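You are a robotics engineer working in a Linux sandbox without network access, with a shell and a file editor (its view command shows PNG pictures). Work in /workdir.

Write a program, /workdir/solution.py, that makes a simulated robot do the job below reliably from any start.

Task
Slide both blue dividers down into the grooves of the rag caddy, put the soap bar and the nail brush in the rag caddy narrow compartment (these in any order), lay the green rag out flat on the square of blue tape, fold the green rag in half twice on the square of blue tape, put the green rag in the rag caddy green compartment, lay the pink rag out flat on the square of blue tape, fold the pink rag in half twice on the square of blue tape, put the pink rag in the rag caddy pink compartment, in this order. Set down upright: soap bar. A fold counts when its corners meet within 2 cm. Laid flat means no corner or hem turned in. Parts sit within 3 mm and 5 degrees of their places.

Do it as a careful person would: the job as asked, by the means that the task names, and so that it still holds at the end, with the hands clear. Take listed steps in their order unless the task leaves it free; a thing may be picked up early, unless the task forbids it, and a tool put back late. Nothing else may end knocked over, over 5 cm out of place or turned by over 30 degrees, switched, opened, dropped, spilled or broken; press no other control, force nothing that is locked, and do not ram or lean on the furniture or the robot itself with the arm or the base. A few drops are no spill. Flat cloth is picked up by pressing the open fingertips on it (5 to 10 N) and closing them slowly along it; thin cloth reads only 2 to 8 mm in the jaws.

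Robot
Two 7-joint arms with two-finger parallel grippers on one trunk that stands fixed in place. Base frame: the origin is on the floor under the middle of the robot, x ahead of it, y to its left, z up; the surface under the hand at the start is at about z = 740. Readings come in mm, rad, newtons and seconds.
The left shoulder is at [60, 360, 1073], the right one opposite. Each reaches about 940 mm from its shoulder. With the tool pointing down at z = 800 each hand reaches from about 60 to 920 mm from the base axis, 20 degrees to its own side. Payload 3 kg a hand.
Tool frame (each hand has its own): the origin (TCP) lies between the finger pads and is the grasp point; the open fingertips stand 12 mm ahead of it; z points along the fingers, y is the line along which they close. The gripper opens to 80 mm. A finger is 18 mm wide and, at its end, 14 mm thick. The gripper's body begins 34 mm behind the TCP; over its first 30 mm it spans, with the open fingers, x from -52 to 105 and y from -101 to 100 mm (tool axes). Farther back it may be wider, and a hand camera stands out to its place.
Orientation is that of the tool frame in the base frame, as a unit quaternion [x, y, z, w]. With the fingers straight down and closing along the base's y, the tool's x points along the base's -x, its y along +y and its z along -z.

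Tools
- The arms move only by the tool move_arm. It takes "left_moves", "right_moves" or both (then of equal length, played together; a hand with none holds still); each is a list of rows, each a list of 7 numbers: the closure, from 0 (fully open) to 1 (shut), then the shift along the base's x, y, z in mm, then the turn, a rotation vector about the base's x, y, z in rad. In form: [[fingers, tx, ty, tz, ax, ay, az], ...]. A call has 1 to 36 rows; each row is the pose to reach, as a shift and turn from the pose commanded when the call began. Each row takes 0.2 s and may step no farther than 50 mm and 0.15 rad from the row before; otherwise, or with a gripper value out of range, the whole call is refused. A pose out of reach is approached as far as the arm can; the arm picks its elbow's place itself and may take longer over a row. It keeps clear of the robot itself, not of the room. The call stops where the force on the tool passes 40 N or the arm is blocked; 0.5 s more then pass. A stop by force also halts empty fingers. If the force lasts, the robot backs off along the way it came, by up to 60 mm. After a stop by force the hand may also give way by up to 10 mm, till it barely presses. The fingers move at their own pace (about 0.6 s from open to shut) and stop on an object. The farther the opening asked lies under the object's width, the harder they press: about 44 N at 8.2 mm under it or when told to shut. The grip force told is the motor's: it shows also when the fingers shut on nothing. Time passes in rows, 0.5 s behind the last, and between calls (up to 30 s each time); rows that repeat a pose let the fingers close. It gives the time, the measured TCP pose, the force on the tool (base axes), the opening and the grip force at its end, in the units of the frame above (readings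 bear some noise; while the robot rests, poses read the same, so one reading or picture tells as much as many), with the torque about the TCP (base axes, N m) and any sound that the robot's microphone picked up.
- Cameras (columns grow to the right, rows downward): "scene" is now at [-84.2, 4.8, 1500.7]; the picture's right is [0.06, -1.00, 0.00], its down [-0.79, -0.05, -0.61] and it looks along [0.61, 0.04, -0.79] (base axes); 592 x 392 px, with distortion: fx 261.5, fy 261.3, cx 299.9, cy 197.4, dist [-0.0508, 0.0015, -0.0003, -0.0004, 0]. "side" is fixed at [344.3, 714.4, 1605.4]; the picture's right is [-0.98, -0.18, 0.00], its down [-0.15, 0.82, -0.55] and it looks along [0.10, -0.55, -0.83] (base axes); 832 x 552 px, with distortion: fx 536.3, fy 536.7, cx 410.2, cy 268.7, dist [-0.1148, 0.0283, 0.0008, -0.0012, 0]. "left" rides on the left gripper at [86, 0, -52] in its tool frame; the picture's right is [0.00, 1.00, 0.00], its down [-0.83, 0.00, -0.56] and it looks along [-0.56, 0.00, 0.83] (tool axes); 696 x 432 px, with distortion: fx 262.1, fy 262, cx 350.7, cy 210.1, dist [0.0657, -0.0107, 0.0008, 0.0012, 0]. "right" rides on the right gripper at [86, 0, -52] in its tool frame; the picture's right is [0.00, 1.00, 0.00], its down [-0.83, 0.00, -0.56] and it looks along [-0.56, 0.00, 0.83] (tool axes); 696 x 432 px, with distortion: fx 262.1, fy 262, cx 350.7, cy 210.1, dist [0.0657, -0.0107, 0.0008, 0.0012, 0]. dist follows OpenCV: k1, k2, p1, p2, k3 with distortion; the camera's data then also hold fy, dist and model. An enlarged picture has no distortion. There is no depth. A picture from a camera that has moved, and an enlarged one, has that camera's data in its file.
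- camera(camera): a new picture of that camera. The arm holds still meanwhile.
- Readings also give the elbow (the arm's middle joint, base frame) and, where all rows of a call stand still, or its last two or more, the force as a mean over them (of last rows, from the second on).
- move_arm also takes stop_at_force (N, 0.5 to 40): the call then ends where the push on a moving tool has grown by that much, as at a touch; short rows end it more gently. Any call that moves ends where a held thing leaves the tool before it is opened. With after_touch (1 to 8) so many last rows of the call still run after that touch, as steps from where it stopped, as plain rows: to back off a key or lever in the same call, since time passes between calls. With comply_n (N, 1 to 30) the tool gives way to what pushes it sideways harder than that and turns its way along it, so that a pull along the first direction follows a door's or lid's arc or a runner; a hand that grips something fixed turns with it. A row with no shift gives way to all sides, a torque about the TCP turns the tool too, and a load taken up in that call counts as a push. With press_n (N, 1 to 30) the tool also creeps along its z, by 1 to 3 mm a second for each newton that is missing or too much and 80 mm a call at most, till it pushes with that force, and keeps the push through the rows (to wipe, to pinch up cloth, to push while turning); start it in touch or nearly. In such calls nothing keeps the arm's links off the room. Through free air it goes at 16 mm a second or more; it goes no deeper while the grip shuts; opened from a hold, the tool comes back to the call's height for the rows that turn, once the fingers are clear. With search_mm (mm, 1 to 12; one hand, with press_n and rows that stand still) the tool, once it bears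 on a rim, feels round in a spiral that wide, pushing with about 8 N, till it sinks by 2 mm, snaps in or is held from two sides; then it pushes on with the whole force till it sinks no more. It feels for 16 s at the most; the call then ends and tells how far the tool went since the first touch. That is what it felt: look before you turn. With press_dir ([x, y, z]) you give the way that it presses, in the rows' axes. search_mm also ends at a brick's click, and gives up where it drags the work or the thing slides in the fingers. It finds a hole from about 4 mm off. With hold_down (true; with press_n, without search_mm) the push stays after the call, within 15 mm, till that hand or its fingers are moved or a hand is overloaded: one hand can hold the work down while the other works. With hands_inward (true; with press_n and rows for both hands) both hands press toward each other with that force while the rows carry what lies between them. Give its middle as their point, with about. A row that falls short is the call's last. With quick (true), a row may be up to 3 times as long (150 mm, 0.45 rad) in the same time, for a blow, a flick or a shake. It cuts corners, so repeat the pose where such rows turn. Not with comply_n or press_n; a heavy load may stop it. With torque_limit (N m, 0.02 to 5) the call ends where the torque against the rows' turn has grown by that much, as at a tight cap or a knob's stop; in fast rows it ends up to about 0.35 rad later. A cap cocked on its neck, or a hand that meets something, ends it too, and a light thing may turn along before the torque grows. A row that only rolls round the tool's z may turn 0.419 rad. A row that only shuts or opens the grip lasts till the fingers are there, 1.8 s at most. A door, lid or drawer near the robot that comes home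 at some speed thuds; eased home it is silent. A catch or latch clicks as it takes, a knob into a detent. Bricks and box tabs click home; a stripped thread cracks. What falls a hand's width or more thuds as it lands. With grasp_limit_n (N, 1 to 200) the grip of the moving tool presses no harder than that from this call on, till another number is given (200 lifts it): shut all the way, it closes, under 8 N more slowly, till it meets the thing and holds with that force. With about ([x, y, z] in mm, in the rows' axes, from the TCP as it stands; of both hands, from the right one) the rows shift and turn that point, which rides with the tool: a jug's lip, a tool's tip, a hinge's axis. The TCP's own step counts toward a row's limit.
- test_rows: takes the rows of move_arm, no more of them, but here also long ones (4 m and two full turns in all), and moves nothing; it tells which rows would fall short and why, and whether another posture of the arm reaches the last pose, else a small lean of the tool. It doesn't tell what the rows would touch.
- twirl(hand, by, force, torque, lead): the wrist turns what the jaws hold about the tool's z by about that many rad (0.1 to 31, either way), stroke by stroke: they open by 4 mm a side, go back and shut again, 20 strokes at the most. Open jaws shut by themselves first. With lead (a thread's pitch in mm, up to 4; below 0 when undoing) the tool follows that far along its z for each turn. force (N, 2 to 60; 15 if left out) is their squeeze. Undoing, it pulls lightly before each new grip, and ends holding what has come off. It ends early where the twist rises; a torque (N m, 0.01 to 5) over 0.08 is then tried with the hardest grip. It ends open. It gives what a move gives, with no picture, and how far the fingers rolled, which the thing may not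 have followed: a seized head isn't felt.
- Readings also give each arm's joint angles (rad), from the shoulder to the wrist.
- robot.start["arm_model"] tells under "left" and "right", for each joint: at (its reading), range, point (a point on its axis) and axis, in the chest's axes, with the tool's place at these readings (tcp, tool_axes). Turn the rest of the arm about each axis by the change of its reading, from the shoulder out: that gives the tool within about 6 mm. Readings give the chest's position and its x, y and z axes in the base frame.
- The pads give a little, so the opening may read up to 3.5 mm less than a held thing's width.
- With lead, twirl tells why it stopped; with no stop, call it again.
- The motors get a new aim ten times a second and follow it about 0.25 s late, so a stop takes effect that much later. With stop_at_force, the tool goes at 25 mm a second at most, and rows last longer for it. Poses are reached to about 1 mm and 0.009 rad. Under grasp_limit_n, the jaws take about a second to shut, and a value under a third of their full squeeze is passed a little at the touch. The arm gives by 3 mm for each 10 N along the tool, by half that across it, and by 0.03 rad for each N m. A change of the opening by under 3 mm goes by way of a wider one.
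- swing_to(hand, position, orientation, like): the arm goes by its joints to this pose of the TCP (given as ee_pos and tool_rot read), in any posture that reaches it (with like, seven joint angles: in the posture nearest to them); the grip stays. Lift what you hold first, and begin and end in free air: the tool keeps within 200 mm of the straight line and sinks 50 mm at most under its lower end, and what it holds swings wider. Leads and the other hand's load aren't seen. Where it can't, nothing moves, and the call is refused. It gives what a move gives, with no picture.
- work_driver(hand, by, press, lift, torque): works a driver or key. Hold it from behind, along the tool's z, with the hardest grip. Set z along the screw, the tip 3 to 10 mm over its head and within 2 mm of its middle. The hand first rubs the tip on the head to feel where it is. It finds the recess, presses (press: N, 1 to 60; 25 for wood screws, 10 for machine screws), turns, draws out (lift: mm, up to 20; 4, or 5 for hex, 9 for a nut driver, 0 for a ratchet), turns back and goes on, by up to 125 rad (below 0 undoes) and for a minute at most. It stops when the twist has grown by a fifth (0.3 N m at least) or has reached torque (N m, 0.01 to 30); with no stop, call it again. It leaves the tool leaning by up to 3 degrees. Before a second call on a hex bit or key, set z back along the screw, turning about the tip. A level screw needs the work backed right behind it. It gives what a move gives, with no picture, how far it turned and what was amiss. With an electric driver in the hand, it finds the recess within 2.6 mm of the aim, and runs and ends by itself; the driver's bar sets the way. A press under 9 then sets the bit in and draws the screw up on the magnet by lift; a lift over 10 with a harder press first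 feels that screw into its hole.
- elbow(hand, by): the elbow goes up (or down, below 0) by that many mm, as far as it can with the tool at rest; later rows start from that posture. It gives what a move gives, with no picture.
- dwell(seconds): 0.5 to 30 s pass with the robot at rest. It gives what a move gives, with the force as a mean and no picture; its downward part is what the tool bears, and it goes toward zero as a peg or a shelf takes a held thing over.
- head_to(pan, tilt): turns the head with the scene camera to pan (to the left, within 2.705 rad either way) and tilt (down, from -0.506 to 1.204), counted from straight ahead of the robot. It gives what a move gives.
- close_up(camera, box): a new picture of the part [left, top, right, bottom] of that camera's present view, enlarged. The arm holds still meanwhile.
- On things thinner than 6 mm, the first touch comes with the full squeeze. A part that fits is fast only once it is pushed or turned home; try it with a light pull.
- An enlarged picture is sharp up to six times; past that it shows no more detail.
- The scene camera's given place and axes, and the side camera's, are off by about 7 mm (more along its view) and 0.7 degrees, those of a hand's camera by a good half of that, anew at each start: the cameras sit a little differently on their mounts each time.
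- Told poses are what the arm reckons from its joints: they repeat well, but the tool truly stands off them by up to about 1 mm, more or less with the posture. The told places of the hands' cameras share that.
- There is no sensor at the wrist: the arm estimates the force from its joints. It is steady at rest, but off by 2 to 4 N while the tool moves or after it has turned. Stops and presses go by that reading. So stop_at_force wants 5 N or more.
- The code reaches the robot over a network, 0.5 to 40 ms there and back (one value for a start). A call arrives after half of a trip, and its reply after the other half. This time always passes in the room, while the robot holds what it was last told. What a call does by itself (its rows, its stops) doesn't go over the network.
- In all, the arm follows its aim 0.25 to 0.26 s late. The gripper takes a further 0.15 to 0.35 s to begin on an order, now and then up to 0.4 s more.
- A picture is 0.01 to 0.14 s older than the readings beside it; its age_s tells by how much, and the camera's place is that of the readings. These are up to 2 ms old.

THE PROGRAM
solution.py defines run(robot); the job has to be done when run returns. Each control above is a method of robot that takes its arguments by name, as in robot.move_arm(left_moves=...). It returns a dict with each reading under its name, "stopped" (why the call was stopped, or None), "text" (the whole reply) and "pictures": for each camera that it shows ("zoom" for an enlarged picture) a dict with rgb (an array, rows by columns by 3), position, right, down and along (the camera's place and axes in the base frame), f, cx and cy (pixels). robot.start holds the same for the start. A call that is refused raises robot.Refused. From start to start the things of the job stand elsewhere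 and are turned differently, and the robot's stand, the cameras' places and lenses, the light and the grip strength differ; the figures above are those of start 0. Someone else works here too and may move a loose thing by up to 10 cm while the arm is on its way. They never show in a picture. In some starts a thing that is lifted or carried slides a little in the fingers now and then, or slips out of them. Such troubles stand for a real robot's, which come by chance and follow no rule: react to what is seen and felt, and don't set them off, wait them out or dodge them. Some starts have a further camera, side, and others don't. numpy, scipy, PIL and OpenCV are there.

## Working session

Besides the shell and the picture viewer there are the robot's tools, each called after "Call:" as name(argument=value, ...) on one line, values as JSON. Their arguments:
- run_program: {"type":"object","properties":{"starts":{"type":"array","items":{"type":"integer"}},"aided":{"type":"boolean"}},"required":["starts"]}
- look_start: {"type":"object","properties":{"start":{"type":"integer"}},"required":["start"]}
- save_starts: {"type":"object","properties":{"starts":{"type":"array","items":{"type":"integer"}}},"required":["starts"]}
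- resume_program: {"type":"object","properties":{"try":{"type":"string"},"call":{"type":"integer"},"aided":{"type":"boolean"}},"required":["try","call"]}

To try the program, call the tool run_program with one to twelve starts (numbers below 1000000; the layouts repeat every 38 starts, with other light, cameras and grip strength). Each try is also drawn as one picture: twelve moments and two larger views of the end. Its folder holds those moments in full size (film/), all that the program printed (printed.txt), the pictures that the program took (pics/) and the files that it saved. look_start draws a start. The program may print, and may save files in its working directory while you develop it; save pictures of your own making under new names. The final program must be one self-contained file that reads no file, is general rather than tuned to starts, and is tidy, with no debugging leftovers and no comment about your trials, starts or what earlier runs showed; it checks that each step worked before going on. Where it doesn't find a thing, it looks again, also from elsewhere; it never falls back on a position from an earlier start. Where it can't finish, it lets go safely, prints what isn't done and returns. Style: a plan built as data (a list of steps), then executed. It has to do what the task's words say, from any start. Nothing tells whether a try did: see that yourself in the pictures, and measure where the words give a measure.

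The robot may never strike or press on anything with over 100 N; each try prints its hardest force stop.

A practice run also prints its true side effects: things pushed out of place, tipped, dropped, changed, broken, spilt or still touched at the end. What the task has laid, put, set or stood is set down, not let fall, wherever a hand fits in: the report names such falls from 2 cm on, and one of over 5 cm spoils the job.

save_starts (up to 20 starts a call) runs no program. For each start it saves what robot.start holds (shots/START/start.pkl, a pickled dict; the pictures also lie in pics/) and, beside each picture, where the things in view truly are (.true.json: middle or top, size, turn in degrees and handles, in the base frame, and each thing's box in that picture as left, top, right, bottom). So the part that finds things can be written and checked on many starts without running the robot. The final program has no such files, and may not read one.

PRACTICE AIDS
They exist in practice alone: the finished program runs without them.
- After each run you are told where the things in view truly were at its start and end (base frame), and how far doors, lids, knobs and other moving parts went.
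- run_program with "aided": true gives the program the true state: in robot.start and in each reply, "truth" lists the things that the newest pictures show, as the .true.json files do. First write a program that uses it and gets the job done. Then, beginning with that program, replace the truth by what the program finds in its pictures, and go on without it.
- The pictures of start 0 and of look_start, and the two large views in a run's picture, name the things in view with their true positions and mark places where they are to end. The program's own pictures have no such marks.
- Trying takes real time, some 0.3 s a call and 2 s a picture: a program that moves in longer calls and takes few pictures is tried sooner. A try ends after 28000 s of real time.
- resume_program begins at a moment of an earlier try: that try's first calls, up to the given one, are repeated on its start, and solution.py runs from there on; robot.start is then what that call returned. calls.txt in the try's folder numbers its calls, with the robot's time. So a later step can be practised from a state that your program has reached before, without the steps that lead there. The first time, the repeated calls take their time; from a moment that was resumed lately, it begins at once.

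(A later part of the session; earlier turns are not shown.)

```bash
cd /workdir; ls; ls dev
```

```text
dev
dev_bak_ctx10
dev_bak_ctx5
dev_bak_ctx7
dev_bak_ctx9
pics
runs
shots
solution.py
start0
tr.py
b.sh
build.py
bv.sh
counter
dbg.py
ik.py
ikpose.py
lg.py
lint.py
mkres.py
mont.py
off.py
offv.py
old
p1_base.py
p2_rig.py
p3_fit.py
p4_cal.py
p5_slide.py
p6_parts.py
p6_recover.py
p7_a_see.py
p7_b_hang.py
p7_c_flat.py
p7_d_fold.py
p9_plan.py
p9_run.py
pairs.py
plan_cloth.py
plan_full.py
plan_rigid.py
plan_view.py
res.sh
res_run.py
rs.sh
scans.py
sum.py
t_air.py
t_arm.py
t_arm2.py
t_b.py
t_brush.py
t_cal.py
t_cal2.py
t_cloth.py
t_cloth2.py
t_dls.py
t_fold.py
t_found.py
t_hem.py
t_hem2.py
t_hull.py
t_j2.py
t_j3.py
t_jaws.py
t_m.py
t_p.py
t_pack.py
t_plan.py
t_s.py
t_sv.py
t_z.py
tr2.py
var.py
x1.py
x2.py
xlib.py
```

```bash
cd /workdir/dev; cat p7_a_see.py p7_c_flat.py
```

```text
# ---------------------------------------------------------------- a rag on the table

RAG = 266.0

# A tip of an outline. Its flaw is under 1 if it is square, has straight sides and is not cut short.
Corner = collections.namedtuple("Corner", "index point flaw")


class Outline:
    """A rag seen from above: its edge as points 2 mm apart, counterclockwise, and the places that it covers."""

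    def __init__(self, top, mask):
        self.top = top  #D
        contour = max(cv2.findContours(mask.astype(np.uint8), cv2.RETR_EXTERNAL, cv2.CHAIN_APPROX_NONE)[0], key=len)
        edge = top.world(ndimage.gaussian_filter1d(contour[:, 0, ::-1].astype(float), 1.0, axis=0, mode="wrap"))
        if cv2.contourArea(edge.astype(np.float32), True) < 0:
            edge = edge[::-1]
        edge = np.r_[edge, edge[:1]]
        walked = np.r_[0, np.cumsum(np.linalg.norm(np.diff(edge, axis=0), axis=1))]
        self.edge = np.stack([np.interp(np.arange(0, walked[-1], 2.0), walked, edge[:, k]) for k in (0, 1)], -1)
        self.body = top.grid[mask]
        self.area = len(self.body) * top.step ** 2
        self.centre = self.body.mean(axis=0)
        self.hull = cv2.convexHull(self.edge.astype(np.float32))[:, 0].astype(float)

    def stretch(self, first, last):
        return self.edge.take(np.arange(first, last + 1), axis=0, mode="wrap")

    def bends(self, arm):
        """How far the edge turns to the left at each point, between the points arm mm before and after it."""
        ahead = np.roll(self.edge, -int(arm / 2), axis=0) - self.edge
        behind = self.edge - np.roll(self.edge, int(arm / 2), axis=0)
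        return wrap(np.arctan2(ahead[:, 1], ahead[:, 0]) - np.arctan2(behind[:, 1], behind[:, 0]))

    def covers(self, point):
        return cv2.pointPolygonTest(self.edge.astype(np.float32), tuple(map(float, point)), False) > 0

    def corners(self):
        """The tips of the outline, counterclockwise."""
        bends, corners = self.bends(24), []
        for index in np.nonzero((bends > 0.7) & (bends >= ndimage.maximum_filter1d(bends, 21, mode="wrap")))[0]:
            sides = [self.stretch(index - 19, index - 5), self.stretch(index + 5, index + 19)]
            ways = [unit(side[-5:].mean(axis=0) - side[:5].mean(axis=0)) for side in sides]
            point, flaw = self.edge[index], abs(wrap(bearing(ways[1]) - bearing(ways[0])) - QUARTER) / 0.45
            if flaw < 2:
                normals = np.array([left_of(way) for way in ways])
                crossing = np.linalg.solve(normals, [side.mean(axis=0) @ n for side, n in zip(sides, normals)])
                cut = np.linalg.norm(self.stretch(index - 5, index + 5) - crossing, axis=1).min()
                flaw = max(flaw, cut / 6, *(np.ptp(side @ n) / 7 for side, n in zip(sides, normals)))
                point = crossing if flaw < 1 else point
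            corners.append(Corner(index, point, min(flaw, 2.0)))
        return corners

    def bow(self, first, second):
        """How far the edge between two corners strays from the straight line."""
        between = self.stretch(first.index, second.index + len(self.edge) * (second.index < first.index))
        return np.abs((between - first.point) @ left_of(unit(second.point - first.point))).max()

    def hems(self):
        """Stretches of the edge that may be whole hems, as (flaw, first corner, second corner); the rag is on their left."""
        hems = []
        for first, second in itertools.permutations(self.corners(), 2):
            length, bow = norm(second.point - first.point), self.bow(first, second)
            if 222 < length < 282 and bow < 28:
                hems.append((first.flaw + second.flaw + abs(length - RAG + 4) / 15 + bow / 12, first, second))
        return hems

    def extent(self, way):
        along = self.body @ way
        return np.percentile(along, 0.1), np.percentile(along, 99.9)


def rag_mask(job, top, colour):
    """The largest patch of the colour outside the caddy, together with the stains on it."""
    mask = top.mask(colour) & ~in_box(to_own(job.caddy.pose, top.grid), *np.add(CADDY_OUTER, 4))
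    labels, count = ndimage.label(ndimage.binary_opening(mask))
    if not count:
        return mask & False
    mask = labels == 1 + np.argmax(np.bincount(labels.ravel())[1:])
    on_tape = np.abs(np.abs(to_own(job.square, top.grid)).max(axis=-1) - (TAPE_OUTER + TAPE_INNER) / 2) < 14
    stained = (np.linalg.norm(top.tint[..., :2], axis=-1) > 0.22) & ~on_tape & ~top.mask("green") & ~top.mask("pink")
    stained &= ndimage.distance_transform_edt(~mask) * top.step < 14
    labels, _ = ndimage.label(ndimage.binary_closing(mask | ndimage.binary_opening(stained, iterations=2), iterations=2))
    return ndimage.binary_fill_holes(labels == np.bincount(labels[mask]).argmax())


def sight_rag(job, colour):
    """The outline of a rag on the table, from the scene camera; None if it does not show there."""
    rig = job.rig
    rig.park()
    low, high = job.bench()
    for pan in (None, None, -0.3, 0.35, 0.06):
        if pan is not None:
            rig.call("head_to", pan=pan, tilt=0.9)
            rig.look("scene")
        if colour not in job.rags:
            survey(job, job.caddy)
            top = TopView(rig.overview(low + (60, 0), high - (60, 150)), low - 30, high, TABLE + 10, 3.0)
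            body = top.grid[rag_mask(job, top, colour)]
            if len(body) < 400:
                continue
            job.rags[colour] = body
        near = job.rags.pop(colour)
        corners = near.min(axis=0) - 45, near.max(axis=0) + 45
        top = TopView(rig.overview(*corners), *corners, TABLE + 1.5, 1.0)
        mask = rag_mask(job, top, colour)
        if mask.sum() > 4000 and not (mask[[1, -2]].any() or mask[:, [1, -2]].any()):
            outline = Outline(top, mask)
            job.rags[colour] = outline.hull
            return outline
    return None


def see_rag(job, colour):
    """The outline of a rag, which is fetched to the table first if it has fallen into the caddy."""
    for _ in range(4):
        outline = sight_rag(job, colour)
        if outline:
            return outline
        fish_out(job, colour)
    raise Trouble(f"the {colour} rag is not in sight")


def fish_out(job, colour):
    """Pinches where the caddy shows most of the rag's colour, and lays what comes up on the table."""
    rig, caddy = job.rig, job.caddy
    place_caddy(job)
    locate(job, caddy, "left")
    top = TopView(rig.look("left"), caddy.pose[:2] - 220, caddy.pose[:2] + 220, TABLE + 20, 2.0)
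    shares = ndimage.uniform_filter(1.0 * top.mask(colour), 25)
    spots = [(top.lookup(shares, caddy.spot((x, y + dy))) * (0.5 if mat == colour else 1.0), (x, y + dy))
             for mat, y in MATS.items() for x in (-45, 0, 45) for dy in (-50, 0, 50)]
    xy = caddy.spot(max(spots, key=lambda spot: spot[0] + job.chance.uniform(0, 0.3))[1])
    rig.travel("left", xy, TABLE + 85, easy_yaw("left", xy, caddy.pose[2] + QUARTER), gap=40)
    rig.go("left", height(TOUCH + FLOOR, pace=4), stop_at_force=9)
    rig.go("left", Aim(gap=0))
    rig.go("left", height(TABLE + 120, pace=20), height(TABLE + 330))
    set_down_cloth(job)


# ---------------------------------------------------------------- pinching and carrying cloth


def touch_level(pitch=0.0):
    """The height at which the fingertips press on the cloth with some 5 to 10 N."""
    return TABLE + TIP * math.cos(pitch) + 9 * abs(math.sin(pitch))


def hover(rig, grips, gap, pitch=0.0):
    """Brings the hands down over their places, each from its own side; grips gives each hand's place and yaw."""
    paths = {}
    for hand, (xy, yaw) in grips.items():
        aside = vec(0, SIGN[hand] * 90) - 50 * heading(yaw) if pitch else vec(0, 0)
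        paths[hand] = [Aim(at(eased(hand, xy + aside), TABLE + 190), yaw, pitch, 0, gap),
                       Aim(at(eased(hand, xy, 295), TABLE + 75)), Aim(at(xy, touch_level(pitch) + 18), pace=30)]
    rig.move(paths, rest=1)
    if any(norm(rig.place(hand)[:2] - xy) > 8 for hand, (xy, _) in grips.items()):
        raise Dropped


def press(rig, places, level):
    """Sets the fingertips softly on the cloth at each hand's place."""
    for _ in range(2):
        if not rig.move({h: [Aim(at(xy, level + 6), pace=6), height(level, pace=1.6)] for h, xy in places.items()}, rest=1):
            return


def pinch(rig, grips, gap, pitch=0.0, depth=0.0, good=(0.9, 80.0)):
    """Presses the open fingertips on the cloth and closes them along it, again till the opening is a good one."""
    hover(rig, grips, gap, pitch)
    hands, level = list(grips), touch_level(pitch) - depth
    for retry, shift in enumerate((0, 0, 3, -3)):
        if retry:
            wider = gap + 4 + 2 * retry
            rig.move({h: [Aim(gap=wider if holds_cloth(rig, h) else 0), height(level + 14, pace=6), Aim(gap=wider)]
                      for h in hands}, rest=1)
        press(rig, {h: grips[h][0] + shift * left_of(heading(grips[h][1])) for h in hands}, level - 0.5 * retry)
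        say(rig, 'pressed', *hands)  #D
        if rig.move({h: [Aim(gap=0)] for h in hands}):
            rig.move({h: [Aim(gap=0)] for h in hands})
        say(rig, 'pinched', *hands)  #D
        hands = [h for h in hands if not good[0] < rig.width(h) < good[1]]
        if not hands:
            return
    if not all(holds_cloth(rig, hand) for hand in hands):
        raise Dropped


def gather(rig, grips, level, gap):
    """Presses the open fingertips on the cloth, all alike, and closes them along it till the sides of the ridge meet."""
    press(rig, {h: xy for h, (xy, _) in grips.items()}, level)
    rig.move({h: [Aim(roll=rig.state(h)[5] + 0.04 * rig.twist(h))] for h in grips}, rest=1)
    say(rig, 'pressed', *grips)  #D
    rig.move({h: [Aim(gap=gap)] for h in grips})
    say(rig, 'gathered', *grips)  #D


def clamp(rig, hands, rise):
    """Eases the fingertips off the cloth, so that they drag no more of it in, and shuts them on the ridge."""
    rig.move({h: [height(rig.place(h)[2] + rise, pace=3), Aim()] for h in hands})
    rig.move({h: [Aim(gap=0)] for h in hands})
    say(rig, 'clamped', *hands)  #D


def holds_cloth(rig, hand):
    return rig.gap[hand] < 1 and rig.width(hand) > 0.9


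def carry(rig, paths, rest=0):
    """Moves hands that hold cloth."""
    holders = [hand for hand in paths if rig.gap[hand] < 1]
    if rig.move(paths, rest=rest) or not all(holds_cloth(rig, hand) for hand in holders):
        raise Dropped


def open_hands(rig, hands, gap):
    rig.move({h: [Aim(gap=gap)] for h in hands})
    rig.move({h: [height(rig.place(h)[2] + 30, pace=15)] for h in hands})


def set_down_cloth(job):
    """Lays down whatever cloth the hands still hold, and opens them."""
    rig = job.rig
    holders = [hand for hand in HANDS if holds_cloth(rig, hand)]
    if len(holders) == 1 and rig.place(holders[0])[2] > TABLE + 60:
        hand = holders[0]
        open_hands(rig, [OTHER[hand]], 60)
        rig.park(OTHER[hand])
        x, y = job.station()
        rig.go(hand, height(max(rig.place(hand)[2], TABLE + 330)), Aim((650, y, TABLE + 330), facing(hand), 0, 0),
               Aim((470, y, TABLE + 35), pace=30))
    elif holders:
        rig.move({h: [Aim((None, None, min(rig.place(h)[2], TABLE + 60)), pitch=0, roll=0, pace=30)] for h in holders})
    open_hands(rig, HANDS, 40)
    rig.park()


# ---------------------------------------------------------------- laying a rag out flat

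HEM_DEPTH = 26.0


def lay(rig, end, sense, hang):
    """Lays the cloth that hangs between the hands down along x, the hands leading in the given sense up to end."""
    limit = min(SHOULDER[h][0] + math.sqrt((STRETCHED - 10) ** 2 - (rig.place(h)[1] - SHOULDER[h][1]) ** 2) for h in HANDS)
    ramp = ((-hang - 80, hang + 12, 48), (-hang + 30, hang - 38, 35), (-20, 38, 35), (0, 34, 12))
    ramp = [(min(end + sense * dx, limit), TABLE + dz, pace) for dx, dz, pace in ramp]
    carry(rig, {h: [Aim((ramp[0][0], None, TABLE + hang + 35), gentle=True)] for h in HANDS}, rest=2)
    carry(rig, {h: [Aim((x, None, z), pace=pace) for x, z, pace in ramp] for h in HANDS})


def hem_spots(outline, first, second):
    """The places inside a hem, as near to its corners as may be, at which both fingers of a hand find cloth."""
    along, spots = unit(second.point - first.point), []
    for corner, way in ((first, 1), (second, -1)):
        edge = outline.stretch(*sorted((corner.index, corner.index + 45 * way)))
        for inset in range(17, 62, 4):
            foot = edge[np.argmin(np.abs((edge - corner.point) @ along * way - inset))]
            if outline.covers(foot + (HEM_DEPTH + 20) * left_of(along) - 6 * way * along):
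                break
        spots.append(foot + HEM_DEPTH * left_of(along))
    return spots


def can_pinch(grips):
    """Whether both hands get to their grips without one of them coming under the other's arm."""
    for hand, (xy, yaw) in grips.items():
        arm = np.linspace(SHOULDER[hand], xy, 30)
        if np.linalg.norm(arm - grips[OTHER[hand]][0], axis=1).min() < 125:
            return False
        if not reaches(hand, xy, 272, STRETCHED) or wrist_room(hand, xy, yaw) < 0.2:
            return False
    return True


def choose_hem(job, outline, held):
    """The best hem to lift the rag by, as its corners, the grips and the sense along x in which to lay it; or None.

    The hem that was held last, when laying in the sense held, is left to hang free this time."""
    choices = []
    for (flaw, first, second), sense in itertools.product(outline.hems(), (-1, 1)):
        slant = wrap(bearing(sense * (second.point - first.point)) - QUARTER)
        grips = {h: (xy, facing(h) + slant) for h, xy in zip(HANDS, hem_spots(outline, first, second)[::-sense])}
        if flaw < 5.6 and abs(slant) < 1.75 and can_pinch(grips) and (sense != held or abs(slant) > 0.45):
            cost = flaw + 0.6 * abs(slant) + 0.5 * sense + job.chance.uniform(0, 0.6)
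            choices.append((cost, (first.point, second.point), grips, sense))
    return min(choices, key=lambda choice: choice[0])[1:] if choices else None


def relay(job, hem, grips, sense):
    """Lifts the rag by the corners of a hem and lays it on the square or, in the sense 1, first beyond it."""
    rig = job.rig
    log('relay sense', sense, {h: (g[0], round(g[1], 2)) for h, g in grips.items()})  #D
    pinch(rig, grips, 32)
    left, right = (grips[hand][0] for hand in HANDS)
    across = unit(left - right)
    middle = right + across * ((np.mean(hem, axis=0) - right) @ across)
    offsets = {h: vec(0, (grips[h][0] - middle) @ across) for h in HANDS}
    x, y = job.station()
    start = np.r_[middle, wrap(bearing(across) - QUARTER)]
    goal = vec(x + 130, y, 0) if sense < 0 else vec(470, max(y, -70), 0)
    shares = ((0.0, 50, 20), (0.25, 150, 35), (0.5, 240, 40), (0.75, 295, 40), (1.0, 305, 40))
    poses = [(start + share * (goal - start), dz, pace) for share, dz, pace in shares]
    carry(rig, {h: [Aim(at(to_world(p, offsets[h]), TABLE + dz), facing(h) + p[2], pace=pace) for p, dz, pace in poses]
                for h in HANDS}, rest=3)
    slack = RAG - 4 - norm(hem[1] - hem[0])
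    if slack > 4:
        rig.move({h: [Aim(rig.place(h) + (0, SIGN[h] * slack / 2, 0), pace=1.2)] for h in HANDS}, stop_at_force=6)
        say(rig, f'stretched {slack:.0f} span {norm(rig.place("left") - rig.place("right")) - norm(left - right):.0f}')  #D
    dbg_side(rig, at(goal, TABLE + 305))  #D
    down = x - RAG / 2 + HEM_DEPTH + 31 if sense < 0 else 660
    lay(rig, down + 12 * sense, sense, RAG - 16)
    spread_hem(rig, down, sense)


def spread_hem(rig, down, sense):
    """Sets the held hem down backward, so that its flap is not tucked under, and wipes the pinch out as the jaws open."""
    rig.move({h: [Aim((down, None, TOUCH + 7), pace=6)] for h in HANDS})
    press(rig, {h: rig.place(h)[:2] for h in HANDS}, TOUCH)
    rig.move({h: [Aim((down + 16 * sense, None, None), gap=32, rows=4), Aim((down + 31 * sense, None, None), pace=4)]
              for h in HANDS}, rest=1)
    open_hands(rig, HANDS, 32)


def square_corners(job, outline):
    """The four corners, counterclockwise from the near left one, if the rag lies open and straight on the square."""
    corners = outline.corners()
    if len(corners) < 4 or outline.area < 0.88 * RAG ** 2:
        return None
    corners = [max(corners, key=lambda corner: corner.point @ way) for way in ((-1, 1), (-1, -1), (1, -1), (1, 1))]
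    points = np.array([corner.point for corner in corners])
    slant = wrap(bearing(points[0] + points[3] - points[1] - points[2]) - QUARTER)
    whole = min(norm(a - b) for a, b in diagonals_of(points)) > DIAGONAL - 36
    return corners if whole and abs(slant) < 0.2 and np.abs(to_own(job.square, points)).max() < TAPE_OUTER - 4 else None


def diagonals_of(points):
    """The ends of the diagonals, the left one first; the shorter diagonal comes first."""
    return sorted([points[[0, 2]], points[[3, 1]]], key=lambda ends: norm(ends[0] - ends[1]))


def unevenness(outline, corners):
    """By how much the rag misses being flat and square; up to 1 it has no corner or hem turned in."""
    pairs = list(zip(corners, corners[1:] + corners[:1]))
    short, long = (norm(a - b) for a, b in diagonals_of(np.array([corner.point for corner in corners])))
    measures = (max(corner.flaw for corner in corners), max(outline.bow(*pair) for pair in pairs) / 9,
                (RAG - min(norm(a.point - b.point) for a, b in pairs)) / 7, (1 - outline.area / RAG ** 2) / 0.03,
                (DIAGONAL - short) / 7, (long - short) / 5.5)
    log('diagonals', round(short, 1), round(long, 1), 'measures', np.round(measures, 1))  #D
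    return max(measures)


def smooth(rig, corners):
    """Draws out the ends of the rag's shorter diagonal, which takes out skew and ridges."""
    ends = dict(zip(HANDS, diagonals_of(np.array([corner.point for corner in corners]))[0]))
    diagonal = ends["left"] - ends["right"]
    way, pull = unit(diagonal), np.clip((DIAGONAL - norm(diagonal)) / 2 + 1, 3, 14)
    spots = {h: ends[h] - SIGN[h] * 24 * way for h in HANDS}
    hover(rig, {h: (spots[h], facing(h)) for h in HANDS}, 6)
    press(rig, spots, TOUCH)
    rig.move({h: [Aim((*(spots[h] + SIGN[h] * pull * way), None), pace=3)] for h in HANDS}, rest=1)
    rig.move({h: [height(TOUCH + 25, pace=15)] for h in HANDS})


def make_room(job):
    """Makes sure that the caddy and the board are out of the rags' way."""
    survey(job, job.caddy, job.board)
    place_caddy(job)
    clear_board(job)


def lay_flat(job, colour):
    """Works on the rag till it lies flat and square on the tape: opens it, lays it by a hem, and smooths it."""
    make_room(job)
    held, best, stale, pulls, ease = 0, 0.0, 0, 0, 1.0
    for _ in range(45):
        outline = see_rag(job, colour)
        corners, share = square_corners(job, outline), outline.area / RAG ** 2
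        dbg_outline(outline, colour, corners, outline.hems())  #D
        try:
            if corners:
                if unevenness(outline, corners) <= ease:
                    job.outline = outline
                    return
                if pulls < (5 if max(corner.flaw for corner in corners) < ease and share > 0.95 else 2):
                    pulls, ease = pulls + 1, min(ease + 0.04, 1.5)
                    smooth(job.rig, corners)
                    continue
            pulls, stale, best = 0, 0 if share > best + 0.04 else stale + 1, max(best, share)
            choice = share > 0.46 and stale < (6 if share > 0.85 else 2) and choose_hem(job, outline, held)
            if choice:
                relay(job, *choice)
                held = choice[2]
            else:
                best = 0.0
                open_in_air(job, outline, colour)
                held = 1
            job.rags[colour] = job.work_area()
        except Dropped:
            log('DROPPED', job.rig.width('left'), job.rig.width('right'))  #D
            recover_rag(job, colour)
            make_room(job)
    raise Trouble(f"the {colour} rag does not come to lie flat")


def recover_rag(job, colour):
    """Empties the hands after a mishap, and finds the rag anew."""
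    set_down_cloth(job)
    job.rags.pop(colour, None)
    see_rag(job, colour)
```

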